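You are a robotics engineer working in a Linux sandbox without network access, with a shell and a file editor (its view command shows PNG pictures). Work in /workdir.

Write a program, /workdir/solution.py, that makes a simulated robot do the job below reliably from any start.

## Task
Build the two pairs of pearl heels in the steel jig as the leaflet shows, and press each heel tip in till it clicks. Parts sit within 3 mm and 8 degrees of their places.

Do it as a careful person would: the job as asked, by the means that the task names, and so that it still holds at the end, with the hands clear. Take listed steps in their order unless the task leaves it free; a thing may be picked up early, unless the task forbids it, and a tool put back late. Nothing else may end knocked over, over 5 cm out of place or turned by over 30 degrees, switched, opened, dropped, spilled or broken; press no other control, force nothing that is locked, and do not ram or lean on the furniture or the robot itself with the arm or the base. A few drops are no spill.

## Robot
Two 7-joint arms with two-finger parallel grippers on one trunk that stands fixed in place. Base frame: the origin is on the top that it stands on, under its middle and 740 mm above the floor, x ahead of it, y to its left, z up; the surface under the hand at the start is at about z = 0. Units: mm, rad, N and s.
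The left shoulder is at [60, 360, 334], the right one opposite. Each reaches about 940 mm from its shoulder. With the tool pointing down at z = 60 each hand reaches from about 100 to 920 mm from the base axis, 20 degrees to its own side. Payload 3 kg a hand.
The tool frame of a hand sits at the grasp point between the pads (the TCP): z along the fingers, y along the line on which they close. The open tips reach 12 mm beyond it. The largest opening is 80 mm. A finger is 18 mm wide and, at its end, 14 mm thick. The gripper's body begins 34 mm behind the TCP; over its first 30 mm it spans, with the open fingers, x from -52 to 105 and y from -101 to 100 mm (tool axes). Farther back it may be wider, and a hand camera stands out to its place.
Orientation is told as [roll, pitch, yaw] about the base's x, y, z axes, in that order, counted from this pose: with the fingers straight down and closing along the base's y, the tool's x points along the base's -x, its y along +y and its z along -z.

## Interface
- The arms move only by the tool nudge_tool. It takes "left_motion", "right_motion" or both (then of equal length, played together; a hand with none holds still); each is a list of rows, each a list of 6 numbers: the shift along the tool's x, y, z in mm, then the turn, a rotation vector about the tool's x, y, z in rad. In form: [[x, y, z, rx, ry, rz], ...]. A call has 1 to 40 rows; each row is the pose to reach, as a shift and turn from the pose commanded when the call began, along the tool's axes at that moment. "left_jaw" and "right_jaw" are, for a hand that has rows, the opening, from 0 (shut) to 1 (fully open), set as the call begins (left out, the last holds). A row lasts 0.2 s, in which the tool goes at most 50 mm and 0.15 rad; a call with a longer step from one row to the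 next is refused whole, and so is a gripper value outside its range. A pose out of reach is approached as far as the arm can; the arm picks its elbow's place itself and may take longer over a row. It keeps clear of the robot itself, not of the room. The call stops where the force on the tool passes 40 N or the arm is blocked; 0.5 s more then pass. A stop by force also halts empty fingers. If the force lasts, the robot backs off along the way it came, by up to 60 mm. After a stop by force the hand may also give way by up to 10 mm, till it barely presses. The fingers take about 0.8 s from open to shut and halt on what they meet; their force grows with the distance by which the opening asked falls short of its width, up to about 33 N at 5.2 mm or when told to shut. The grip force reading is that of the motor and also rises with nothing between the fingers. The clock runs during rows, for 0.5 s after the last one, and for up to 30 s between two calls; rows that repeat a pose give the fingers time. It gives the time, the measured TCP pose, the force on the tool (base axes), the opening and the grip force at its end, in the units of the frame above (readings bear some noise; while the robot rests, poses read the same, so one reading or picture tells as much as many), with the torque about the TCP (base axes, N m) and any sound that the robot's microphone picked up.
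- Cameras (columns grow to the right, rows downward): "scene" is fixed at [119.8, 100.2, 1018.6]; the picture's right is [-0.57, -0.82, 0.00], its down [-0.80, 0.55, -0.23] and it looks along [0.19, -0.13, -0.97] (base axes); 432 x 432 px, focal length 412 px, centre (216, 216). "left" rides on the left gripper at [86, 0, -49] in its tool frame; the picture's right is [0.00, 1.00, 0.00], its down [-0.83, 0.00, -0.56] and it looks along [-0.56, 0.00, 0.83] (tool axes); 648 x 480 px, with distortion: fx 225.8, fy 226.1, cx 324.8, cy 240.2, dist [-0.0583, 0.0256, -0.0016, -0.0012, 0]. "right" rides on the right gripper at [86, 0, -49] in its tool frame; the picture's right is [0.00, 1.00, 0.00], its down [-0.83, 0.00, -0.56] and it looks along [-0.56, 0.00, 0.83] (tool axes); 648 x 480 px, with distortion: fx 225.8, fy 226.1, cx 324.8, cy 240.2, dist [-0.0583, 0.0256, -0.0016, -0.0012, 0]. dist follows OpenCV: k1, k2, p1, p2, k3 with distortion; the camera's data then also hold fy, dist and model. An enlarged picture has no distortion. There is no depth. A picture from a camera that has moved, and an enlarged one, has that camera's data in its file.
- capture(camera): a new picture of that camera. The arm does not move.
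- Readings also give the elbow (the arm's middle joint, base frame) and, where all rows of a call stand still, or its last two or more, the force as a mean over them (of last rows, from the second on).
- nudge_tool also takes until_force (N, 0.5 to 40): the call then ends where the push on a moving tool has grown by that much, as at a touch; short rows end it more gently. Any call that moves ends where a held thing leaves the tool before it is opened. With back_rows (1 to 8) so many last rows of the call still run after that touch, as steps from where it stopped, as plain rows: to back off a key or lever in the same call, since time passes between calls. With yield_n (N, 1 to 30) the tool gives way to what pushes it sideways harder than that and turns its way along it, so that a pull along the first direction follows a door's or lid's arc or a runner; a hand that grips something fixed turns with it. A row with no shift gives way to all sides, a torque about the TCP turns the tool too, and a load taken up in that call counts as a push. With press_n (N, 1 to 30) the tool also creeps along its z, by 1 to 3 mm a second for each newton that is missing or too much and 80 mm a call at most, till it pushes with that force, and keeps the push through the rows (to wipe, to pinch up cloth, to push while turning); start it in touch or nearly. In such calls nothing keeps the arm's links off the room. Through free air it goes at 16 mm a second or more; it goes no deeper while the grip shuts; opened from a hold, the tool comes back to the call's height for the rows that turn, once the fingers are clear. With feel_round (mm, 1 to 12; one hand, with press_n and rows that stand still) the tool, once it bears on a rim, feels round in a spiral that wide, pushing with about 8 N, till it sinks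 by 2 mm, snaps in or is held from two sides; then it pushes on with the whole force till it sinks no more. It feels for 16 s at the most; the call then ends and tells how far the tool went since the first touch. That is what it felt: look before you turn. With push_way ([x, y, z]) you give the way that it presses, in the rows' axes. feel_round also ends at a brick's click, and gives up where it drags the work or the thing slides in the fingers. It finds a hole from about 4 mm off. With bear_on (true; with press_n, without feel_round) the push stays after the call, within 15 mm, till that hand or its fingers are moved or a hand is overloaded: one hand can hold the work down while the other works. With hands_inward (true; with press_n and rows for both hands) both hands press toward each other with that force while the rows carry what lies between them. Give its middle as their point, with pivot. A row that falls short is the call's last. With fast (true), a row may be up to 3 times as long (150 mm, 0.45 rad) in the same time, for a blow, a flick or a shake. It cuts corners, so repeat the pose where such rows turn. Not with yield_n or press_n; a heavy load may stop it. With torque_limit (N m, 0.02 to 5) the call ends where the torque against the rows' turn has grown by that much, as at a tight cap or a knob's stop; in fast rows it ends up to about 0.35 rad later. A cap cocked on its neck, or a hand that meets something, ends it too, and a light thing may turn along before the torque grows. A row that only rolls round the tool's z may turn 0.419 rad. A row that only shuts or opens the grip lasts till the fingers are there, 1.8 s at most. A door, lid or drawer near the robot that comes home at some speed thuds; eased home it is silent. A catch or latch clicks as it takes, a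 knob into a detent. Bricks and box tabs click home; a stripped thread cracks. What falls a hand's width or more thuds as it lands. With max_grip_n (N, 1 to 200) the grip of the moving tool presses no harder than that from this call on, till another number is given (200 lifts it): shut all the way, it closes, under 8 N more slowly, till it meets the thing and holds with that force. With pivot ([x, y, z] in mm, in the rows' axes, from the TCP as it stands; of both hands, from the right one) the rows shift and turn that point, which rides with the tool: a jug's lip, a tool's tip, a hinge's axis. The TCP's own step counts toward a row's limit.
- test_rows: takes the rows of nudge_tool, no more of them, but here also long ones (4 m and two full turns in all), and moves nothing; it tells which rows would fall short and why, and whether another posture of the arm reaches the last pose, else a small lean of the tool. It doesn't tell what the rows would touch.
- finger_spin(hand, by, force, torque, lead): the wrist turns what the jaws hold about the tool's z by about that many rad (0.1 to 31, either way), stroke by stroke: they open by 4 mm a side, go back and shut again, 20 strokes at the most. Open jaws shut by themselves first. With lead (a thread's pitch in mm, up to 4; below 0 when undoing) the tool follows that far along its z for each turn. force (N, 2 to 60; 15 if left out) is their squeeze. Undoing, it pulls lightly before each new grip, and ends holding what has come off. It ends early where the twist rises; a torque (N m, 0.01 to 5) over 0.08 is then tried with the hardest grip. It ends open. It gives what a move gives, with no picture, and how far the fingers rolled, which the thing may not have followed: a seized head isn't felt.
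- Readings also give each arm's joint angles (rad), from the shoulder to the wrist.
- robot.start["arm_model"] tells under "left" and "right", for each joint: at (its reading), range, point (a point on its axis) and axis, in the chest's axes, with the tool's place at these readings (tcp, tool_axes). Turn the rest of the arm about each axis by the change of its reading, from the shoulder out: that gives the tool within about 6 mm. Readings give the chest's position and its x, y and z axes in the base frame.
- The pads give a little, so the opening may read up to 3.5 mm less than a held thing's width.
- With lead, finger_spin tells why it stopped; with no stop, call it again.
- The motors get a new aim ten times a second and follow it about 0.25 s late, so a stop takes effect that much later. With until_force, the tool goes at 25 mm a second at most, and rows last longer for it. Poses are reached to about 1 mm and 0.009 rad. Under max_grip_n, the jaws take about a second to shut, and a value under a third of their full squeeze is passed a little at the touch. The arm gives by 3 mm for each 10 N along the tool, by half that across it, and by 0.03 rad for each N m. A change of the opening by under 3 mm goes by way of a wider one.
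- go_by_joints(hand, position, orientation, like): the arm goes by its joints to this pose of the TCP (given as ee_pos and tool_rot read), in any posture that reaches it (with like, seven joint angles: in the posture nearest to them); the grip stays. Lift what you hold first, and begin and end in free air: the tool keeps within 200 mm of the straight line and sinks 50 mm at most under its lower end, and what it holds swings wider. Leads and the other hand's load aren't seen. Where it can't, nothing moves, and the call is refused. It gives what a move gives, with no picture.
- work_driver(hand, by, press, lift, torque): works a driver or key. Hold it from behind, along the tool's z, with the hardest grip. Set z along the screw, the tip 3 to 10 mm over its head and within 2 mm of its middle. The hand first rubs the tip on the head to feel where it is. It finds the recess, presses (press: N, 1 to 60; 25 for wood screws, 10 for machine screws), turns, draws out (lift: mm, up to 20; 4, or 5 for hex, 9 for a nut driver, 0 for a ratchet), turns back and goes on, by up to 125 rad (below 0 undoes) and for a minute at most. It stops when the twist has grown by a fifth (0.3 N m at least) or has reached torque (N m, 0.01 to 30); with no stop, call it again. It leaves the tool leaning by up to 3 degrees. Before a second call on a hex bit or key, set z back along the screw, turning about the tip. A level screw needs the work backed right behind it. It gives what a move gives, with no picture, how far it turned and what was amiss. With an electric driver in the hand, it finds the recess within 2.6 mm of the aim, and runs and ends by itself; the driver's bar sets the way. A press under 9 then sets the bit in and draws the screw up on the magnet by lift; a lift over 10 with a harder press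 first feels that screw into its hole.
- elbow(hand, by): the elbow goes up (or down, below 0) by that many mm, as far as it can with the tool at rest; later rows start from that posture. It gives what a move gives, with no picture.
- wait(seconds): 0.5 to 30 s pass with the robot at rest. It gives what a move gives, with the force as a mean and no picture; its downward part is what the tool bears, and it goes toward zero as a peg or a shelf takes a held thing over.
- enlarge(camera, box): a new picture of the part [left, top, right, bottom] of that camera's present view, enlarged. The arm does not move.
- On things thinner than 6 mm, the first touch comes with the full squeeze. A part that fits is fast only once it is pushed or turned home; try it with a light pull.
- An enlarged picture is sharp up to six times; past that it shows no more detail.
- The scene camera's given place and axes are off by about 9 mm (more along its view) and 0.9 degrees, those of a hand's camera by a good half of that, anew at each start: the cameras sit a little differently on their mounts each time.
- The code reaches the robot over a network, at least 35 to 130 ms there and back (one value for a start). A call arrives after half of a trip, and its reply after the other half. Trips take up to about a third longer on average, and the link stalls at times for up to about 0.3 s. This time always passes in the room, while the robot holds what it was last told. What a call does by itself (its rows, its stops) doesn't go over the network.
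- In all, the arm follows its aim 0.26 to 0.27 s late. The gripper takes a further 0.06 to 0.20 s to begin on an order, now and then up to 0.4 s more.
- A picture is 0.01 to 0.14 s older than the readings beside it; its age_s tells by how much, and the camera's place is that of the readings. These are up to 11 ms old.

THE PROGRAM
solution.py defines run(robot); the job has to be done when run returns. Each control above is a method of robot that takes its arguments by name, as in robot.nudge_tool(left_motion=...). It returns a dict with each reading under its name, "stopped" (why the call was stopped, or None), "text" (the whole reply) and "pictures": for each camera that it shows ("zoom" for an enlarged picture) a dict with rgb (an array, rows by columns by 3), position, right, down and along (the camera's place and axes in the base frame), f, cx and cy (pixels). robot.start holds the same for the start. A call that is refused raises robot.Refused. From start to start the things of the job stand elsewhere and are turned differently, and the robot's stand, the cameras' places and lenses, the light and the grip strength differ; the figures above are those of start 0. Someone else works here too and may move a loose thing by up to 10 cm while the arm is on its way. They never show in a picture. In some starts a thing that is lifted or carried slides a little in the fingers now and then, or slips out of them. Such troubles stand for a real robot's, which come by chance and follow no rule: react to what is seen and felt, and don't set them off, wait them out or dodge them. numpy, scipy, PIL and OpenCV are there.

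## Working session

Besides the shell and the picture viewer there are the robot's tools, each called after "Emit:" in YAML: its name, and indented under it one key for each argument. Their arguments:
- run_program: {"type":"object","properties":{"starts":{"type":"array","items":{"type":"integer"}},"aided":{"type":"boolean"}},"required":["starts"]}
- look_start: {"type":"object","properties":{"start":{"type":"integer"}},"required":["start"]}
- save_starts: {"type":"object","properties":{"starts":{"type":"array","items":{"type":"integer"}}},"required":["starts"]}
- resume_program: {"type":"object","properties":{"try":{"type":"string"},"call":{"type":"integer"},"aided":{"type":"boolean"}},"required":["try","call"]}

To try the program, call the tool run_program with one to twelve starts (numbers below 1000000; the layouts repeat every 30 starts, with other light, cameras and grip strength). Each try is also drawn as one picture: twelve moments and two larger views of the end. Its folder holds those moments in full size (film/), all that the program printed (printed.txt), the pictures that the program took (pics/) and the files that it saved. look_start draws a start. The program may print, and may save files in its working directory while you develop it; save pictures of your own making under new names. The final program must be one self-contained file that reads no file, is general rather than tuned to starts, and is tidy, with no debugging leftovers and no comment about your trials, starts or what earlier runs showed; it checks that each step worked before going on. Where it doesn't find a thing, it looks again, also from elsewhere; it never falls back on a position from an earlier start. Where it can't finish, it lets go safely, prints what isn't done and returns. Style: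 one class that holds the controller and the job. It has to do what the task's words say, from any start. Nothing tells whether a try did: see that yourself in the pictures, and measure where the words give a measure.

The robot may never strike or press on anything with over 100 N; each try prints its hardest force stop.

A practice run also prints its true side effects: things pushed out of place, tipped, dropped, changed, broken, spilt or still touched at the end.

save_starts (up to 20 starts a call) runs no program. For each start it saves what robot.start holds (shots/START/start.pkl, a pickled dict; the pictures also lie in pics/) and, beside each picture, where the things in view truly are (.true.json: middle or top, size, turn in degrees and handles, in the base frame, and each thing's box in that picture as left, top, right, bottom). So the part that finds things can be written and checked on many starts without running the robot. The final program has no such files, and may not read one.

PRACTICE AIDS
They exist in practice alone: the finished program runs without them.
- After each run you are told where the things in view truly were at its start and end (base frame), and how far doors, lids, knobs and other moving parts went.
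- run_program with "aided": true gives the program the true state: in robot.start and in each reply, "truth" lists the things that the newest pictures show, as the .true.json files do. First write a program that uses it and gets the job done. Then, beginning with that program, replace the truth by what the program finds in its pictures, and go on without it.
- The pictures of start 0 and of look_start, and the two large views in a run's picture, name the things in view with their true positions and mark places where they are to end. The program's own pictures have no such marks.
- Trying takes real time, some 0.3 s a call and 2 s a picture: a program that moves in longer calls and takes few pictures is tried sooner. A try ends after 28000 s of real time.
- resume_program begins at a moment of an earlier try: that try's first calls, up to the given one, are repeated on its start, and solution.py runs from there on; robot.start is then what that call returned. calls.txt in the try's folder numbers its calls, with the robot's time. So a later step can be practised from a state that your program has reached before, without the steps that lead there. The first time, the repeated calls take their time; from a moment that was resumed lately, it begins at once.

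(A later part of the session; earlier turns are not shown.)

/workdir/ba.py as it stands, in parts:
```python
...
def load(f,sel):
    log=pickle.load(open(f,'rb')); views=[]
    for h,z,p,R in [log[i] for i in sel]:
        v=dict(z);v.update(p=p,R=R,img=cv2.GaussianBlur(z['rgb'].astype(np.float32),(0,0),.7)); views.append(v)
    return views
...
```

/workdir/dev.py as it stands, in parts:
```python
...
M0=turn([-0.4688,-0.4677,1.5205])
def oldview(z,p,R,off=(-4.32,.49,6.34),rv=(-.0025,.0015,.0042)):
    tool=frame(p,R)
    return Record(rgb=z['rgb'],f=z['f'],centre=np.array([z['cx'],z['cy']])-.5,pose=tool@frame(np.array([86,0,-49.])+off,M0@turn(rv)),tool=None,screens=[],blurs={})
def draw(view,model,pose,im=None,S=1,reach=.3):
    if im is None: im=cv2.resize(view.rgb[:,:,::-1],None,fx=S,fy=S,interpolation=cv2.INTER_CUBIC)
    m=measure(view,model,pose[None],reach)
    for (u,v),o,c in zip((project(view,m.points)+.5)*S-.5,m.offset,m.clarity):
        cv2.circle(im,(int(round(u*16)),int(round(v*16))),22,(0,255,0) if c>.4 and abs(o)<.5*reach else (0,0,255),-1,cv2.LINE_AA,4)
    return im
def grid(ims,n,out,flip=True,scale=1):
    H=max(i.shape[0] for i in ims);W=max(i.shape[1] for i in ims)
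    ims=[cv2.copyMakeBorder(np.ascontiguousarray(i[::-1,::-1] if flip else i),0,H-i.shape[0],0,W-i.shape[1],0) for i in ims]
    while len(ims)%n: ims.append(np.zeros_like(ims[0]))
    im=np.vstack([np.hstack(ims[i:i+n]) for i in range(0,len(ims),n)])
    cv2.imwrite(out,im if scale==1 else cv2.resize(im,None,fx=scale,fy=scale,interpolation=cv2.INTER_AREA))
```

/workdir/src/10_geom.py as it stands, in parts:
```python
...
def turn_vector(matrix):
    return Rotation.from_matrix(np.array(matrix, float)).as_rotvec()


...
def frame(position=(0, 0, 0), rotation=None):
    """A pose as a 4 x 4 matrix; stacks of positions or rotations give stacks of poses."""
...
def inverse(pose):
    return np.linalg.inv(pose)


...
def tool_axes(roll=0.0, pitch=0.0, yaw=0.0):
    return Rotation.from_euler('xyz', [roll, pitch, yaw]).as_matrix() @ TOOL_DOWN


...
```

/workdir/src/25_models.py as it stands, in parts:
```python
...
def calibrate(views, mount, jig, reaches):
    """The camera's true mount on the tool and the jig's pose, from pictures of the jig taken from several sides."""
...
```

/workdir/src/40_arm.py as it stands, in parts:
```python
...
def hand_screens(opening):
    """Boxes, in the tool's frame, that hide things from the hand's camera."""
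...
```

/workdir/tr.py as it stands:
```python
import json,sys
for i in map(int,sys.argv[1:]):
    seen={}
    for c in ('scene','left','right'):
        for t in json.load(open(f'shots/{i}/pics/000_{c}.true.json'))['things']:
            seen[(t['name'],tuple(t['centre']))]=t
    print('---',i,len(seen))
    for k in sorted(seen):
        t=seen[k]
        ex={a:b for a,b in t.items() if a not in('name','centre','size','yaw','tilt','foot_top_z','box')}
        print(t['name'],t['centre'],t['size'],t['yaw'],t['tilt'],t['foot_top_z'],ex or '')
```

```bash
cd /workdir && cat solution.py && cat st.py base.py && ls runs runs/006_start0 start0 start0/pics && python tr.py 0 12
```

```text
import numpy as np, cv2, pickle
from scipy.spatial.transform import Rotation as Rot
R0=np.diag([-1.,1.,-1.])
def RPY(r,p,y): return Rot.from_euler('xyz',[r,p,y]).as_matrix()@R0
class B:
    def __init__(s,robot):
        s.r=robot; s.last=robot.start
    def pose(s,h):
        return np.array(s.last[h+'_ee_pos'],float),RPY(*s.last[h+'_tool_rot'])
    def move(s,h,p,R=None,jaw=None,step=40,hold=0,**kw):
        p0,Ra=s.pose(h)
        if R is None: R=Ra
        d=Ra.T@(np.array(p,float)-p0); rv=Rot.from_matrix(Ra.T@R).as_rotvec()
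        n=int(max(1,np.ceil(np.linalg.norm(d)/step),np.ceil(np.linalg.norm(rv)/0.13)))
        rows=[list(map(float,np.r_[d,rv]*(i+1)/n)) for i in range(n)]
        rows+= [rows[-1]]*hold
        a={h+'_motion':rows}
        if jaw is not None: a[h+'_jaw']=jaw
        s.last=s.r.nudge_tool(**a,**kw)
        return s.last
    def show(s,h,tag=''):
        l=s.last
        print(tag,l['t'],l[h+'_ee_pos'],l[h+'_tool_rot'],'F',l[h+'_contact_force'],'M',l[h+'_moment'],'w',l[h+'_width'],l[h+'_finger_force'],l['stopped'])
    def cam(s,h):
        p,R=s.pose(h)
        pos=p+R@np.array([86,0,-49.]); al=R@np.array([-.563,0,.826]); ri=R@np.array([0,1.,0]); dn=np.cross(al,ri)
        return pos,ri,dn,al
    def zoom(s,h,P,rad):
        pos,ri,dn,al=s.cam(h); d=np.array(P,float)-pos
        x,y=d@ri/(d@al),d@dn/(d@al); r2=x*x+y*y; k=1-0.0583*r2+0.0256*r2*r2
        u,v=324.8+225.8*x*k,240.2+226.1*y*k
        w=max(54,225.8*rad/(d@al)); hh=w*.74
        u=np.clip(u,w,648-w); v=np.clip(v,hh,480-hh)
        r=s.r.enlarge(camera=h,box=[int(u-w),int(v-hh),int(u+w),int(v+hh)])
        return r['pictures']['zoom']
import numpy as np,pickle
from scipy.spatial.transform import Rotation as Rot
def axrot(a,t):
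    K=np.array([[0,-a[2],a[1]],[a[2],0,-a[0]],[-a[1],a[0],0]]); t=np.asarray(t)[...,None,None]
    return np.eye(3)+np.sin(t)*K+(1-np.cos(t))*(K@K)
class Arm:
    def __init__(s,m,chest):
        s.at=np.array(m['at']); s.lo,s.hi=np.array(m['range']).T; s.pt=np.array(m['point'])+chest; s.ax=np.array(m['axis']); s.ax/=np.linalg.norm(s.ax,axis=1)[:,None]
        s.tcp=np.array(m['tcp'])+chest; s.Rt=Rot.from_matrix(np.array(m['tool_axes']).T).as_matrix()
    def fk(s,q):
        q=np.atleast_2d(q); n=len(q); R=np.tile(np.eye(3),(n,1,1)); t=np.zeros((n,3)); P=[];A=[]
        for i in range(7):
            P.append(R@s.pt[i]+t); A.append(R@s.ax[i])
            Q=axrot(s.ax[i],q[:,i]-s.at[i]); R=R@Q; t=P[-1]-R@s.pt[i]
        return R@s.tcp+t,R@s.Rt,np.stack(P,1),np.stack(A,1)
    def ik(s,p,R,q,it=40,m=0.05):
        q=np.array(q,float)
        for _ in range(it):
            x,Q,P,A=s.fk(q)
            e=np.c_[(p-x)/300,Rot.from_matrix(R@Q.transpose(0,2,1)).as_rotvec()]
            J=np.concatenate([np.cross(A,x[:,None]-P)/300,A],2).transpose(0,2,1)
            d=(J.transpose(0,2,1)@np.linalg.solve(J@J.transpose(0,2,1)+1e-3*np.eye(6),e[...,None]))[...,0]
            d/=np.maximum(1,abs(d).max(1,keepdims=True)/.4)
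            q=np.clip(q+d,s.lo+m,s.hi-m)
        return q,np.linalg.norm(e,axis=1)
def run(robot):
    b=B(robot); log=[]
    def rel(h,p,R):
        p0,Ra=b.pose(h); return list(map(float,np.r_[Ra.T@(np.array(p,float)-p0),Rot.from_matrix(Ra.T@R).as_rotvec()]))
    def snap(h,P,rad):
        z=b.zoom(h,P,rad); p,R=b.pose(h); log.append((h,z,p,R))
    def look(h,P,yaw,pitch,dist,rad):
        R=RPY(0,pitch,yaw); al=R@np.array([-.563,0,.826])
        p=np.array(P)-al*dist-R@np.array([86,0,-49.]); b.move(h,p,R); b.last=robot.wait(seconds=.5); snap(h,P,rad); b.show(h)
    b.move('left',[400,450,330],RPY(0,0,0)); h='right'
    b.move(h,[400,-100,250],RPY(0,0,0))
    for p,pit in (([184,-323,30],0),([250,-360,30],0),([250,-360,30],.3),([168,-490,50],0),([190,285,50],0),([233,319,25],0),([100,38,20],0)):
        r=robot.test_rows(right_motion=[rel(h,np.array(p)+[0,0,150],RPY(0,pit,0)),rel(h,p,RPY(0,pit,0))]); print(p,pit,{k:v for k,v in r.items() if k!='pictures'})
    for n in (1,1,1,2,2,2,4,4,4,8,8,8):
        b.last=robot.nudge_tool(right_motion=[[0]*6]*n); print(n,b.last['right_ee_pos'],b.last['right_tool_rot'],b.last['t'])
    for i in range(12):
        b.last=robot.nudge_tool(right_motion=[[0,0,1*(k+1),0,0,0] for k in range(5)]); print('down5',b.last['right_ee_pos'],b.last['right_tool_rot'],b.last['t'])
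    for i in range(8):
        b.last=robot.nudge_tool(right_motion=[[0,.4,0,0,0,0]]); print('y.4',b.last['right_ee_pos'],b.last['right_tool_rot'],b.last['t'])
    for i in range(4):
        b.last=robot.wait(seconds=.5); print('wait',b.last['right_ee_pos'],b.last['right_tool_rot'],b.last['t'])
    look(h,[411,-43,13],0,0,150,22);look(h,[411,-43,13],0,.6,170,22);look(h,[411,-43,13],1.2,-.4,170,22)
    b.move(h,[300,50,200],RPY(0,0,0))
    look(h,[249,136,22],0,0,170,24);look(h,[249,136,22],0.5,.6,170,24);look(h,[249,136,22],1.2,-.4,190,24)
    look(h,[182,105,39],1.57,-.4,200,50);look(h,[182,105,39],1.57,.1,170,50);look(h,[182,105,39],2.5,.6,190,45);look(h,[182,105,39],2.8,-.3,200,50)
    b.move(h,[300,50,250],RPY(0,0,1.2))
    look(h,[336,327,21],1.2,-.55,190,20);look(h,[336,327,21],1.2,0,160,20);look(h,[336,327,21],.6,.3,160,20)
    b.move(h,[400,-200,250],RPY(0,0,0))
    look(h,[372,-314,22],-1.2,0,180,24);look(h,[372,-314,22],0,.6,180,24)
    pickle.dump(log,open('log.pkl','wb'))
import json,sys,numpy as np
for i in range(20):
    seen={}
    for c in ('scene','left','right'):
        for t in json.load(open(f'shots/{i}/pics/000_{c}.true.json'))['things']:
            seen[(t['name'],tuple(t['centre']))]=t
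    T=list(seen.values()); kp=[t for t in T if t['name']=='keeper plate'][0]
    P=[t for t in T if t is not kp]
    C=np.array([t['centre'] for t in P])
    D=np.linalg.norm(C[:,None,:2]-C[None,:,:2],axis=2)+np.eye(len(C))*999
    print(i,len(P),kp['centre'],kp['yaw'],'x',C[:,0].min(),C[:,0].max(),'y-',C[:,1].min()-kp['centre'][1],C[:,1].max()-kp['centre'][1],'minD %.0f'%D.min())
    for t in P:
        c=np.array(t['centre']); dl=np.hypot(c[0]-60,c[1]-360); dr=np.hypot(c[0]-60,c[1]+360)
        s=''
        if t['tilt']>2: s+=' TILT %d'%t['tilt']
        if min(dl,dr)<230: s+=' NEAR %.0f %.0f'%(dl,dr)
        if t['foot_top_z'][0] not in (0,9): s+=' z%s'%t['foot_top_z']
        if s: print('     ',t['name'],t['centre'],s)
import numpy as np, cv2, pickle
from scipy.spatial.transform import Rotation as Rot
R0=np.diag([-1.,1.,-1.])
def RPY(r,p,y): return Rot.from_euler('xyz',[r,p,y]).as_matrix()@R0
class B:
    def __init__(s,robot):
        s.r=robot; s.last=robot.start
    def pose(s,h):
        return np.array(s.last[h+'_ee_pos'],float),RPY(*s.last[h+'_tool_rot'])
    def move(s,h,p,R=None,jaw=None,step=40,hold=0,**kw):
        p0,Ra=s.pose(h)
        if R is None: R=Ra
        d=Ra.T@(np.array(p,float)-p0); rv=Rot.from_matrix(Ra.T@R).as_rotvec()
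        n=int(max(1,np.ceil(np.linalg.norm(d)/step),np.ceil(np.linalg.norm(rv)/0.13)))
        rows=[list(map(float,np.r_[d,rv]*(i+1)/n)) for i in range(n)]
        rows+= [rows[-1]]*hold
        a={h+'_motion':rows}
        if jaw is not None: a[h+'_jaw']=jaw
        s.last=s.r.nudge_tool(**a,**kw)
        return s.last
    def show(s,h,tag=''):
        l=s.last
        print(tag,l['t'],l[h+'_ee_pos'],l[h+'_tool_rot'],'F',l[h+'_contact_force'],'M',l[h+'_moment'],'w',l[h+'_width'],l[h+'_finger_force'],l['stopped'])
    def cam(s,h):
        p,R=s.pose(h)
        pos=p+R@np.array([86,0,-49.]); al=R@np.array([-.563,0,.826]); ri=R@np.array([0,1.,0]); dn=np.cross(al,ri)
        return pos,ri,dn,al
    def zoom(s,h,P,rad):
        pos,ri,dn,al=s.cam(h); d=np.array(P,float)-pos
        x,y=d@ri/(d@al),d@dn/(d@al); r2=x*x+y*y; k=1-0.0583*r2+0.0256*r2*r2
        u,v=324.8+225.8*x*k,240.2+226.1*y*k
        w=max(54,225.8*rad/(d@al)); hh=w*.74
        u=np.clip(u,w,648-w); v=np.clip(v,hh,480-hh)
        r=s.r.enlarge(camera=h,box=[int(u-w),int(v-hh),int(u+w),int(v+hh)])
        return r['pictures']['zoom']
runs:
002_start1
003_start0
004_start0
005_start0
006_start0

runs/006_start0:
calls.txt
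film
film.png
log.pkl
pics
printed.txt
solution.py

start0:
pics

start0/pics:
000_left.json
000_left.png
000_right.json
000_right.png
000_scene.json
000_scene.png
--- 0 16
gold crystal ring [233.0, 319.0, 13.0] [25.0, 25.0, 8.0] -46.0 0 [9.0, 17.0] 
gold crystal ring [456.0, -176.0, 13.0] [25.0, 25.0, 8.0] -65.0 0 [9.0, 17.0] 
grey pearl [372.0, -314.0, 22.0] [29.0, 29.0, 26.0] 0.0 0 [9.0, 35.0] 
grey pearl [489.0, 272.0, 22.0] [29.0, 29.0, 26.0] -122.0 0 [9.0, 35.0] 
heel tip [161.0, -210.0, 12.0] [18.0, 18.0, 23.0] 9.0 0 [0.0, 23.0] 
heel tip [336.0, 327.0, 21.0] [18.0, 18.0, 23.0] -26.0 0 [9.0, 32.0] 
heel tip [380.0, 307.0, 21.0] [18.0, 18.0, 23.0] 134.0 0 [9.0, 32.0] 
keeper plate [466.0, 4.0, 25.0] [292.0, 52.0, 8.0] -90.0 0 [21.0, 29.0] 
pink heel block [182.0, 105.0, 39.0] [44.0, 40.0, 60.0] -4.0 0 [9.0, 69.0] 
pink heel block [316.0, -363.0, 39.0] [44.0, 40.0, 60.0] -67.0 0 [9.0, 69.0] 
silver crystal ring [138.0, -12.0, 4.0] [25.0, 25.0, 8.0] 174.0 0 [0.0, 8.0] 
silver crystal ring [411.0, -43.0, 13.0] [25.0, 25.0, 8.0] -114.0 0 [9.0, 17.0] 
silver heel block [190.0, 285.0, 39.0] [44.0, 40.0, 60.0] -3.0 0 [9.0, 69.0] 
silver heel block [270.0, -279.0, 43.0] [44.0, 40.0, 60.0] -47.0 13 [7.0, 79.0] 
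white pearl [249.0, 136.0, 22.0] [29.0, 29.0, 26.0] -73.0 0 [9.0, 35.0] 
white pearl [460.0, 362.0, 22.0] [29.0, 29.0, 26.0] -112.0 0 [9.0, 35.0] 
--- 12 16
gold crystal ring [192.0, -309.0, 13.0] [25.0, 25.0, 8.0] 58.0 0 [9.0, 17.0] 
gold crystal ring [351.0, 143.0, 13.0] [25.0, 25.0, 8.0] -117.0 0 [9.0, 17.0] 
grey pearl [448.0, -457.0, 22.0] [29.0, 29.0, 26.0] -49.0 0 [9.0, 35.0] 
heel leaflet [625.0, -111.0, 133.0] [420.0, 193.0, 265.0] -89.0 0 [0.0, 265.0] 
heel tip [234.0, 96.0, 21.0] [18.0, 18.0, 23.0] -145.0 0 [9.0, 32.0] 
heel tip [270.0, -60.0, 18.0] [18.0, 18.0, 23.0] 91.0 90 [7.0, 28.0] 
heel tip [346.0, -306.0, 21.0] [18.0, 18.0, 23.0] 160.0 0 [9.0, 32.0] 
heel tip [467.0, -349.0, 21.0] [18.0, 18.0, 23.0] -20.0 0 [9.0, 32.0] 
keeper plate [466.0, -96.0, 25.0] [292.0, 52.0, 8.0] -90.0 0 [21.0, 29.0] 
pink heel block [286.0, -475.0, 39.0] [44.0, 40.0, 60.0] 155.0 0 [9.0, 69.0] 
pink heel block [389.0, 322.0, 39.0] [44.0, 40.0, 60.0] 50.0 0 [9.0, 69.0] 
silver crystal ring [186.0, -12.0, 13.0] [25.0, 25.0, 8.0] 116.0 0 [9.0, 17.0] 
silver crystal ring [253.0, -261.0, 13.0] [25.0, 25.0, 8.0] -88.0 0 [9.0, 17.0] 
silver heel block [158.0, -242.0, 34.0] [44.0, 40.0, 60.0] 107.0 15 [-1.0, 70.0] 
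silver heel block [317.0, 225.0, 39.0] [44.0, 40.0, 60.0] -137.0 0 [9.0, 69.0] 
white pearl [153.0, -167.0, 13.0] [29.0, 29.0, 26.0] -168.0 0 [0.0, 26.0] 
```

View /workdir/start0/pics/000_scene.png

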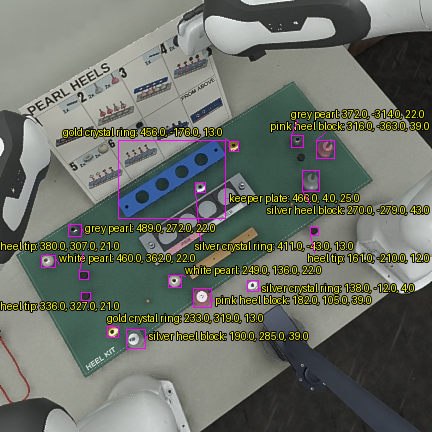

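View /workdir/start0/pics/000_left.png

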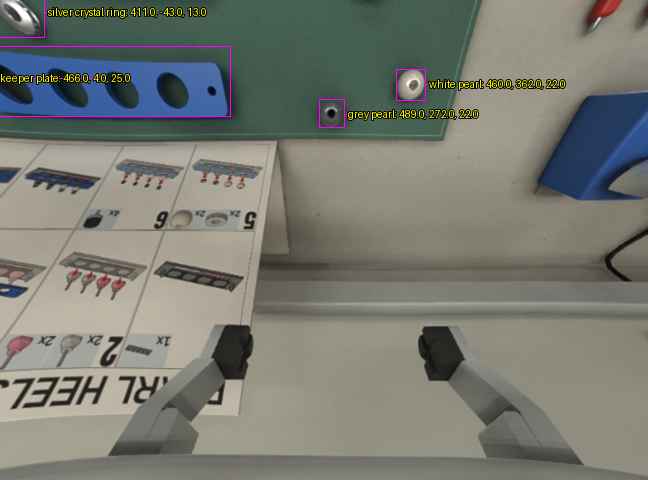

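```bash
cd /workdir && ls runs/006_start0/film runs/005_start0/pics | head -80; python -c "
import pickle
s=pickle.load(open('shots/0/start.pkl','rb'))
print({k:v for k,v in s.items() if k not in('pictures','text','arm_model')})
print(s['arm_model']['right'])
print({k:v for k,v in s['pictures']['right'].items() if k!='rgb'})
import json
for i in range(20):
    for c in ('scene','left','right'):
        for t in json.load(open(f'shots/{i}/pics/000_{c}.true.json'))['things']:
            if 'leaflet' in t['name']: print(i,c,t['centre'],t['size'],t['yaw'])
    s=pickle.load(open(f'shots/{i}/start.pkl','rb'))
    print(i,s['chest position'],s['left_ee_pos'],s['right_ee_pos'],s['pictures']['right']['f'],s['pictures']['scene']['position'])
"
```

```text
runs/005_start0/pics:
000_left.json
000_left.png
000_right.json
000_right.png
000_scene.json
000_scene.png
001_left.json
001_left.png
002_right.json
002_right.png
007_zoom.json
007_zoom.png
010_zoom.json
010_zoom.png
011_zoom.json
011_zoom.png
013_zoom.json
013_zoom.png
016_zoom.json
016_zoom.png
017_zoom.json
017_zoom.png
018_zoom.json
018_zoom.png
022_zoom.json
022_zoom.png
023_zoom.json
023_zoom.png
024_zoom.json
024_zoom.png
027_zoom.json
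027_zoom.png
028_zoom.json
028_zoom.png
029_zoom.json
029_zoom.png
033_zoom.json
033_zoom.png
037_zoom.json
037_zoom.png
038_zoom.json
038_zoom.png
039_zoom.json
039_zoom.png
042_zoom.json
042_zoom.png
063_zoom.json
063_zoom.png
065_zoom.json
065_zoom.png
067_zoom.json
067_zoom.png
070_zoom.json
070_zoom.png
075_left.json
075_left.png
076_zoom.json
076_zoom.png
079_left.json
079_left.png
080_zoom.json
080_zoom.png

runs/006_start0/film:
00_0s.png
01_12s.png
02_17s.png
03_30s.png
04_42s.png
05_53s.png
06_58s.png
07_71s.png
08_82s.png
09_96s.png
10_103s.png
11_111s.png
{'stopped': None, 't': 0.0, 'left_ee_pos': [561.5, 272.1, 279.1], 'left_tool_rot': [0.0, 0.0, 0.0], 'left_contact_force': [0.8, 0.4, -1.3], 'left_moment': [-0.01, -0.05, -0.03], 'left_width': 80.0, 'left_finger_force': 0.0, 'left_joint angles': [0.086, -0.052, 0.087, 2.276, 0.005, 0.918, 0.169], 'left_elbow': [124.2, 346.3, 652.1], 'right_ee_pos': [563.7, -221.2, 282.3], 'right_tool_rot': [0.0, 0.0, 0.0], 'right_contact_force': [-0.3, 0.2, -0.2], 'right_moment': [-0.01, 0.03, -0.01], 'right_width': 80.0, 'right_finger_force': 0.1, 'right_joint angles': [0.19, -0.019, 0.079, 2.225, 0.002, 0.934, 0.267], 'right_elbow': [135.4, -338.3, 650.4], 'chest position': [0.1, 0.0, 334.0], 'chest axes': [[1.0, 0.0, 0.0], [0.0, 1.0, 0.0], [0.0, 0.0, 1.0]]}
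{'at': [0.19024, -0.01833, 0.07854, 2.22599, 0.00175, 0.93375, 0.26756], 'range': [[-2.86234, 2.86234], [-1.72788, 1.72788], [-2.86234, 2.86234], [0.10472, 3.03687], [-2.86234, 2.86234], [-0.57596, 3.12414], [-3.64774, 2.07694]], 'point': [[60.0, -360.0, 0.0], [60.0, -360.0, 0.0], [54.3, -361.1, 316.0], [133.8, -339.2, 317.5], [478.8, -244.4, 155.4], [478.8, -244.4, 155.4], [563.7, -221.2, 48.4]], 'axis': [[0.0, 0.0, 1.0], [-0.1891, 0.982, 0.0], [-0.018, -0.0035, 0.9998], [-0.2655, 0.9641, -0.0014], [0.7753, 0.2126, -0.5948], [-0.2645, 0.9644, 0.0], [0.0, 0.0, -1.0]], 'slides': [False, False, False, False, False, False, False], 'tcp': [563.7, -221.2, -51.6], 'tool_axes': [[-1.0, -0.0001, 0.0], [-0.0001, 1.0, 0.0], [0.0, 0.0, -1.0]]}
{'position': array([ 477.7, -221.1,  330.6]), 'right': array([3.0e-04, 1.0e+00, 1.5e-03]), 'down': array([ 0.8266, -0.001 ,  0.5629]), 'along': array([ 0.5629,  0.001 , -0.8266]), 'f': 225.8, 'cx': 324.8, 'cy': 240.2, 'fy': 226.1, 'dist': array([-0.0583,  0.0256, -0.0016, -0.0012,  0.    ]), 'model': 'radial', 'age_s': 0.046}
0 [0.1, 0.0, 334.0] [561.5, 272.1, 279.1] [563.7, -221.2, 282.3] 225.8 [ 119.8  100.2 1018.6]
1 [-0.0, -0.0, 334.0] [451.7, 368.8, 315.8] [554.3, -78.6, 336.9] 225.8 [ 56.9 770.8 761.4]
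2 [0.0, 0.0, 333.8] [484.9, -17.3, 354.8] [441.7, -467.6, 356.1] 225.8 [ 108.2 -923.2  772. ]
3 [-0.1, -0.1, 334.2] [579.9, -107.8, 352.1] [345.5, -450.8, 345.9] 225.8 [  108.1 -1078.4   654.2]
4 [0.1, -0.1, 334.1] [427.6, 433.1, 356.1] [549.6, -69.8, 312.3] 225.8 [  55.7  130.5 1031.1]
5 [-0.1, -0.1, 334.0] [553.9, 217.4, 343.1] [484.2, -173.1, 343.3] 225.8 [  75.2   69.7 1064.5]
6 [0.1, 0.1, 334.0] [553.3, -83.4, 287.5] [361.1, -462.4, 268.5] 225.8 [-22.9 262.1 850.3]
7 [0.1, 0.0, 334.0] [598.5, 166.0, 292.3] [445.4, -256.7, 355.0] 225.8 [  64.2   -2.6 1065.2]
8 [0.1, 0.1, 334.0] [518.5, -21.6, 318.6] [424.7, -452.9, 356.0] 225.8 [  55.9 -728.8  867.9]
9 [-0.3, -0.2, 334.1] [506.8, 240.5, 349.9] [510.3, -261.7, 285.7] 225.8 [ -89.9    2.4 1072.1]
10 scene [620.0, -10.0, 133.0] [420.0, 193.0, 265.0] -90.0
10 left [620.0, -10.0, 133.0] [420.0, 193.0, 265.0] -90.0
10 right [620.0, -10.0, 133.0] [420.0, 193.0, 265.0] -90.0
10 [-0.0, -0.0, 334.0] [625.0, 287.6, 262.5] [511.3, -207.8, 251.4] 225.8 [-95.   -2.5 878.6]
11 [-0.0, 0.1, 333.9] [621.5, -51.3, 313.3] [69.1, -779.7, 259.9] 225.8 [-55.9 292.2 731.7]
12 scene [625.0, -111.0, 133.0] [420.0, 193.0, 265.0] -89.0
12 left [625.0, -111.0, 133.0] [420.0, 193.0, 265.0] -89.0
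12 right [625.0, -111.0, 133.0] [420.0, 193.0, 265.0] -89.0
12 [-0.0, 0.1, 333.9] [569.1, 13.7, 355.6] [475.7, -474.3, 293.8] 225.8 [  90.5 -813.7  779.1]
13 [0.0, 0.0, 333.9] [494.6, 377.3, 290.5] [575.3, -104.7, 301.6] 225.8 [ 103.2   82.3 1042. ]
14 [0.1, 0.3, 333.9] [462.3, 505.7, 303.0] [683.0, -44.1, 286.0] 225.8 [  60.4  205.2 1096.9]
15 [-0.0, 0.0, 334.1] [501.5, 248.8, 259.3] [669.4, -151.4, 316.0] 225.8 [-120.5  -32.7 1372.5]
16 [-0.1, 0.0, 334.0] [632.1, 60.7, 257.6] [444.9, -409.8, 297.4] 225.8 [  85.3 -873.7  646.1]
17 [-0.0, -0.0, 333.9] [512.1, 226.2, 263.0] [508.5, -204.2, 297.6] 225.8 [ -71.8    7.  1061.5]
18 scene [620.0, 90.0, 133.0] [420.0, 193.0, 265.0] -90.0
18 left [620.0, 90.0, 133.0] [420.0, 193.0, 265.0] -90.0
18 right [620.0, 90.0, 133.0] [420.0, 193.0, 265.0] -90.0
18 [0.1, -0.1, 333.9] [321.1, 493.2, 303.9] [612.5, 28.5, 313.9] 225.8 [-208.2 -367.9  816.6]
19 [-0.0, 0.1, 334.0] [522.9, 385.1, 293.0] [485.0, -12.6, 335.6] 225.8 [  41.5   23.5 1040.1]
```

View /workdir/runs/006_start0/film.png

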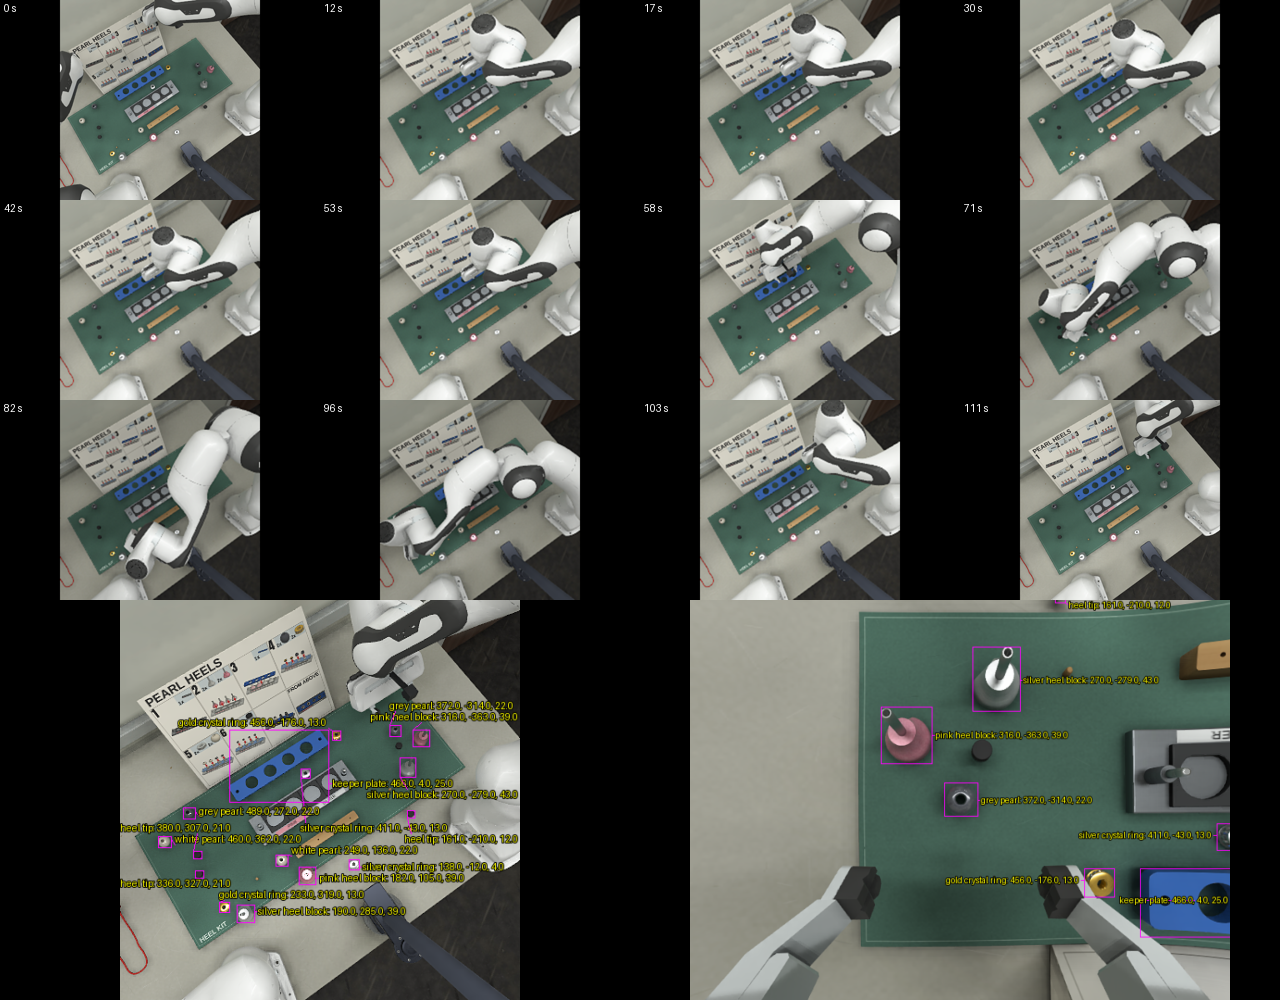

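```bash
cd /workdir && cat > /tmp/a.py <<'E'
from dev import *
np.set_printoptions(precision=4,suppress=True,linewidth=150)
for run in ('005','006'):
    log=pickle.load(open(f'runs/{run}_start0/log.pkl','rb'))
    for h,z,p,R in log[:20]:
        C=frame(z['position'],np.c_[z['right'],z['down'],z['along']])
        m=inverse(frame(p,R))@C
        print(h,m[:3,3],turn_vector(M0.T@m[:3,:3]),z['f'],z['cx'],z['cy'],z.get('age_s'))
import pickle
for i in range(0,20,3):
    s=pickle.load(open(f'shots/{i}/start.pkl','rb'))
    for h in HANDS:
        z=s['pictures'][h]
        m=inverse(frame(s[h+'_ee_pos'],tool_axes(*s[h+'_tool_rot'])))@frame(z['position'],np.c_[z['right'],z['down'],z['along']])
        print(i,h,m[:3,3],turn_vector(M0.T@m[:3,:3]),z['f'],z['fy'],z['cx'],z['cy'],z['dist'],z['rgb'].shape,s[h+'_tool_rot'])
E
PYTHONPATH=. python /tmp/a.py; head -30 runs/006_start0/calls.txt | cut -c1-250
```

```text
1 2.2 s nudge_tool
2 4.0 s nudge_tool
3 4.2 s test_rows
4 4.3 s test_rows
5 4.4 s test_rows
6 4.5 s test_rows
7 4.7 s test_rows
8 4.8 s test_rows
9 4.9 s test_rows
10 5.7 s nudge_tool
11 6.6 s nudge_tool
12 7.4 s nudge_tool
13 8.5 s nudge_tool
14 9.5 s nudge_tool
15 10.6 s nudge_tool
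16 12.0 s nudge_tool
17 13.4 s nudge_tool
18 14.9 s nudge_tool
19 17.1 s nudge_tool
20 19.4 s nudge_tool
21 21.6 s nudge_tool
22 23.3 s nudge_tool
23 24.9 s nudge_tool
24 26.6 s nudge_tool
25 28.2 s nudge_tool
26 29.9 s nudge_tool
27 31.5 s nudge_tool
28 33.2 s nudge_tool
29 34.8 s nudge_tool
30 36.5 s nudge_toolTraceback (most recent call last):
  File "/tmp/a.py", line 1, in <module>
    from dev import *
  File "/workdir/dev.py", line 2, in <module>
    exec(''.join(open(f).read() for f in sorted(glob.glob('/workdir/src/*.py'))))
    ~~~~^^^^^^^^^^^^^^^^^^^^^^^^^^^^^^^^^^^^^^^^^^^^^^^^^^^^^^^^^^^^^^^^^^^^^^^^^
  File "<string>", line 10, in <module>
ModuleNotFoundError: No module named 'cv2'
```

```bash
cd /workdir && echo $PYTHONPATH; mkdir -p w; cp /tmp/a.py w/a.py; cat > py <<'E'
#!/bin/bash
PYTHONPATH=$PYTHONPATH:/workdir exec python "$@"
E
chmod +x py; ./py w/a.py
```

```text
left [ 86.2  -0.7 -49.9] [-0.0005  0.0008  0.0001] 225.8 324.8 240.2 0.019
right [ 86.    0.1 -48.3] [-0.0004  0.0007 -0.0005] 225.8 324.8 240.2 0.019
right [ 85.7943   0.1758 -48.3442] [-0.0011  0.0018 -0.0002] 353.1 323.9 239.5 0.022
right [ 86.0107   0.2664 -48.5184] [0.0001 0.0004 0.0007] 353.1 323.9 239.5 0.029
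right [ 86.0107   0.2664 -48.5184] [0.0001 0.0004 0.0007] 662.6 537.3 300.6 0.035
right [ 86.0401   0.266  -48.6139] [0.0001 0.0004 0.0007] 660.6 114.3 300.6 0.031
right [ 85.8466   0.0285 -48.4427] [0.0013 0.0005 0.0005] 353.1 323.9 239.5 0.035
right [ 85.8463   0.0285 -48.3427] [0.0013 0.0005 0.0005] 662.6 537.3 300.6 0.022
right [ 85.8463   0.0285 -48.3427] [0.0014 0.0005 0.0005] 660.6 114.3 300.6 0.018
right [ 85.9556   0.2278 -48.4581] [-0.0016  0.0004  0.0001] 353.1 323.9 239.5 0.018
right [ 85.9556   0.2278 -48.4581] [-0.0016  0.0004  0.0001] 662.6 537.3 300.6 0.028
right [ 85.9556   0.2278 -48.4581] [-0.0016  0.0004  0.0001] 660.6 114.3 300.6 0.024
right [ 85.4756   0.2911 -48.6818] [-0.0009 -0.0009 -0.0001] 353.1 323.9 239.5 0.045
right [ 85.4756   0.2911 -48.6818] [-0.0008 -0.0009 -0.0001] 662.6 537.3 300.6 0.028
right [ 85.4756   0.2911 -48.6818] [-0.0008 -0.0009 -0.0002] 660.6 114.3 300.6 0.047
right [ 85.5668  -0.0264 -48.5686] [-0.0004 -0.0009 -0.0004] 353.1 323.9 239.5 0.027
right [ 86.4454  -0.0369 -48.0637] [0.0007 0.0005 0.0008] 353.1 323.9 239.5 0.05
right [ 86.4454  -0.0369 -48.0637] [0.0007 0.0005 0.0008] 662.6 537.3 300.6 0.037
right [ 86.3938   0.0472 -48.0798] [0.0007 0.0005 0.0008] 660.6 114.3 300.6 0.043
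right [ 85.8178  -0.1878 -48.6389] [ 0.0022  0.0007 -0.0008] 353.1 323.9 239.5 0.047
right [ 85.9   0.2 -48.7] [-0.0002  0.0004  0.0002] 1346.8 316.4 247.5 0.038
right [ 85.8729   0.184  -48.48  ] [-0.0007  0.0006 -0.001 ] 1346.8 340.3 241.2 0.032
right [ 85.7612   0.2015 -48.2045] [-0.0026 -0.0011 -0.0015] 1346.8 334.4 238.2 0.046
right [ 85.8996   0.2718 -48.3   ] [-0.0004  0.0005  0.001 ] 1347.8 304.2 250.4 0.043
right [ 85.618    0.2204 -48.5697] [-0.0006  0.0006 -0.0006] 1347.8 340.6 247.2 0.033
right [ 86.3521   0.3138 -48.5633] [-0.0013 -0.0009 -0.0017] 1346.8 334.4 247.2 0.034
right [ 86.2232   0.1383 -48.5063] [-0.0007 -0.0005 -0.0018] 1286.4 319.4 235.8 0.018
right [ 85.6379   0.06   -48.6132] [-0.0011 -0.0008 -0.0019] 1101.8 334.9 231.1 0.026
right [ 85.7002   0.2205 -48.9564] [ 0.001  -0.0016  0.0003] 1275.1 362.4 229.9 0.038
right [ 85.7726   0.3459 -48.5206] [ 0.0003 -0.0029 -0.002 ] 1287.2 316.5 235.8 0.023
right [ 86.0421   0.1664 -48.6515] [ 0.0002  0.0001 -0.0001] 1346.8 316.4 211.1 0.034
right [ 85.8717   0.213  -48.1284] [-0.0019 -0.0006 -0.0004] 1347.8 334.6 265.4 0.044
right [ 85.9428   0.0496 -48.4838] [-0.0012  0.0003  0.0001] 1346.8 328.4 259.4 0.03
right [ 86.1288  -0.2839 -48.6305] [0.0008 0.0003 0.0003] 1347.8 334.6 259.2 0.038
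right [ 85.6036   0.1579 -48.6984] [ 0.0001  0.0011 -0.0006] 1346.8 322.4 241.2 0.049
0 left [ 86.2  -0.8 -49.9] [-0.0004  0.0005  0.0001] 225.8 226.1 324.8 240.2 [-0.0583  0.0256 -0.0016 -0.0012  0.    ] (480, 648, 3) [0.0, 0.0, 0.0]
0 right [ 86.    0.1 -48.3] [-0.0001  0.0006  0.    ] 225.8 226.1 324.8 240.2 [-0.0583  0.0256 -0.0016 -0.0012  0.    ] (480, 648, 3) [0.0, 0.0, 0.0]
3 left [ 85.9   0.  -49.5] [ 0.0014  0.0014 -0.0029] 225.8 226.1 324.8 240.2 [-0.0583  0.0256 -0.0016 -0.0012  0.    ] (480, 648, 3) [0.0, 0.0, 0.0]
3 right [ 86.1  -0.2 -48.6] [ 0.0014  0.0018 -0.0025] 225.8 226.1 324.8 240.2 [-0.0583  0.0256 -0.0016 -0.0012  0.    ] (480, 648, 3) [0.0, 0.0, 0.0]
6 left [ 86.1  -0.6 -49.7] [ 0.0008 -0.0016 -0.0003] 225.8 226.1 324.8 240.2 [-0.0583  0.0256 -0.0016 -0.0012  0.    ] (480, 648, 3) [0.0, 0.0, 0.0]
6 right [ 85.8   0.5 -48.7] [ 0.0012 -0.0013 -0.0005] 225.8 226.1 324.8 240.2 [-0.0583  0.0256 -0.0016 -0.0012  0.    ] (480, 648, 3) [0.0, 0.0, 0.0]
9 left [ 85.6  -0.3 -49.5] [ 0.0024 -0.0014 -0.0017] 225.8 226.1 324.8 240.2 [-0.0583  0.0256 -0.0016 -0.0012  0.    ] (480, 648, 3) [0.0, 0.0, 0.0]
9 right [ 86.2   0.1 -48.6] [ 0.0019 -0.0012 -0.0015] 225.8 226.1 324.8 240.2 [-0.0583  0.0256 -0.0016 -0.0012  0.    ] (480, 648, 3) [0.0, 0.0, 0.0]
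12 left [ 86.1   0.7 -50. ] [-0.0005  0.0008 -0.0022] 225.8 226.1 324.8 240.2 [-0.0583  0.0256 -0.0016 -0.0012  0.    ] (480, 648, 3) [0.0, 0.0, 0.0]
12 right [ 86.   -0.1 -48.6] [-0.0007  0.0006 -0.0025] 225.8 226.1 324.8 240.2 [-0.0583  0.0256 -0.0016 -0.0012  0.    ] (480, 648, 3) [0.0, 0.0, 0.0]
15 left [ 86.7  -0.1 -49. ] [ 0.0009 -0.0005 -0.0004] 225.8 226.1 324.8 240.2 [-0.0583  0.0256 -0.0016 -0.0012  0.    ] (480, 648, 3) [0.0, 0.0, 0.0]
15 right [ 85.9  -0.3 -48.6] [ 0.0012 -0.0004 -0.001 ] 225.8 226.1 324.8 240.2 [-0.0583  0.0256 -0.0016 -0.0012  0.    ] (480, 648, 3) [0.0, 0.0, 0.0]
18 left [ 86.2  -0.4 -49.8] [ 0.0007 -0.0002 -0.0009] 225.8 226.1 324.8 240.2 [-0.0583  0.0256 -0.0016 -0.0012  0.    ] (480, 648, 3) [0.0, 0.0, 0.0]
18 right [ 86.    0.1 -48.5] [ 0.001  -0.0003 -0.0008] 225.8 226.1 324.8 240.2 [-0.0583  0.0256 -0.0016 -0.0012  0.    ] (480, 648, 3) [0.0, 0.0, 0.0]
```

```bash
cd /workdir && cat > w/a.py <<'E'
from dev import *
import time
np.set_printoptions(precision=4,suppress=True,linewidth=150)
log=pickle.load(open('runs/005_start0/log.pkl','rb'))
views=[]
for i,(h,z,p,R) in enumerate(log[2:20]):
    v=oldview(z,p,R); v.tool=frame(p,R); v.screens=hand_screens(80); views.append(v)
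    print(i,p,Rotation.from_matrix(R@TOOL_DOWN).as_euler('xyz'),z['f'])
m0=frame([86,0,-49],M0)
for sel in ([1,5,8,11,14,17],range(18),[1,8,14],[5,11,17]):
  for j0 in ([351,4,0],[360,-6,0]):
    t=time.time()
    vs=[views[i] for i in sel]
    m,j,q=calibrate(vs,m0,frame(j0),(12,8,6,4,2.5,1.5,.8,.5,.4))
    print(m[:3,3]-m0[:3,3],turn_vector(M0.T@m[:3,:3]),j[:3,3],turn_vector(j[:3,:3]),q,time.time()-t)
grid([draw(v,MODELS['jig'],j) for v in vs]+[draw(views[2],MODELS['jig'],j)],2,'v/a.png')
E
./py w/a.py
```

```text
0 [388.8   4.5 194.5] [0.003 0.599 0.003] 353.1
1 [356.    3.2 145.5] [-0.004  0.299 -0.005] 353.1
2 [356.    3.2 145.5] [-0.004  0.299 -0.005] 662.6
3 [356.    3.2 145.5] [-0.004  0.299 -0.005] 660.6
4 [318.5  64.7 142.5] [0.    0.003 0.005] 353.1
5 [318.5  64.7 142.5] [0.    0.003 0.005] 662.6
6 [318.5  64.7 142.5] [0.    0.003 0.005] 660.6
7 [319.3 -56.1 139.6] [ 0.    -0.003 -0.002] 353.1
8 [319.3 -56.1 139.6] [ 0.    -0.003 -0.002] 662.6
9 [319.3 -56.1 139.6] [ 0.    -0.003 -0.002] 660.6
10 [348.2   6.6 164. ] [0.    0.299 0.997] 353.1
11 [348.2   6.6 164. ] [0.    0.299 0.997] 662.6
12 [348.2   6.6 164. ] [0.    0.299 0.997] 660.6
13 [349.3  46.8 185.7] [-0.     0.6    1.503] 353.1
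14 [346.9   1.1 162.4] [ 0.     0.302 -1.   ] 353.1
15 [346.9   1.1 162.4] [ 0.     0.302 -1.   ] 662.6
16 [346.9   1.1 162.4] [ 0.     0.302 -1.   ] 660.6
17 [361.  -36.  186.1] [-0.005  0.6   -1.204] 353.1
[-4.274   0.3614  6.0739] [-0.0023  0.0024  0.0038] [350.811    4.1361  -0.002 ] [ 0.     -0.     -0.0029] 0.9594233849439402 0.9644911289215088
[-4.2811  0.355   6.0657] [-0.0023  0.0025  0.0038] [350.8118   4.1367  -0.0021] [ 0.    -0.    -0.003] 0.9594233849439402 0.3323960304260254
[-4.1709  0.5375  6.2381] [-0.0031  0.0015  0.0042] [350.7636   4.1128  -0.0051] [ 0.      0.     -0.0035] 0.9309097485982999 2.4972774982452393
[-2.1182 -2.7891  4.9878] [-0.0064  0.0136  0.0047] [352.1998   3.1345   0.0004] [-0.     -0.     -0.0249] 0.2135678391959799 1.0198662281036377
[-3.9589  1.0529  6.2936] [-0.0033 -0.001   0.0091] [350.7088   4.1633  -0.0002] [ 0.     0.    -0.008] 0.9506966773847803 0.16916131973266602
[-1.2917 -1.9252  0.1952] [0.0029 0.0101 0.0102] [356.9551   1.3175  -0.    ] [-0.      0.     -0.0781] 0.1288604898828541 0.17861223220825195
[-4.4064  0.6056  5.9476] [-0.0017  0.0015  0.0045] [350.7842   4.1363   0.0003] [ 0.     -0.     -0.0037] 0.9745222929936306 0.16841626167297363
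[-4.4104  0.6067  5.947 ] [-0.0016  0.0015  0.0045] [350.785    4.139    0.0003] [ 0.     -0.     -0.0037] 0.975583864118896 0.17998528480529785
```

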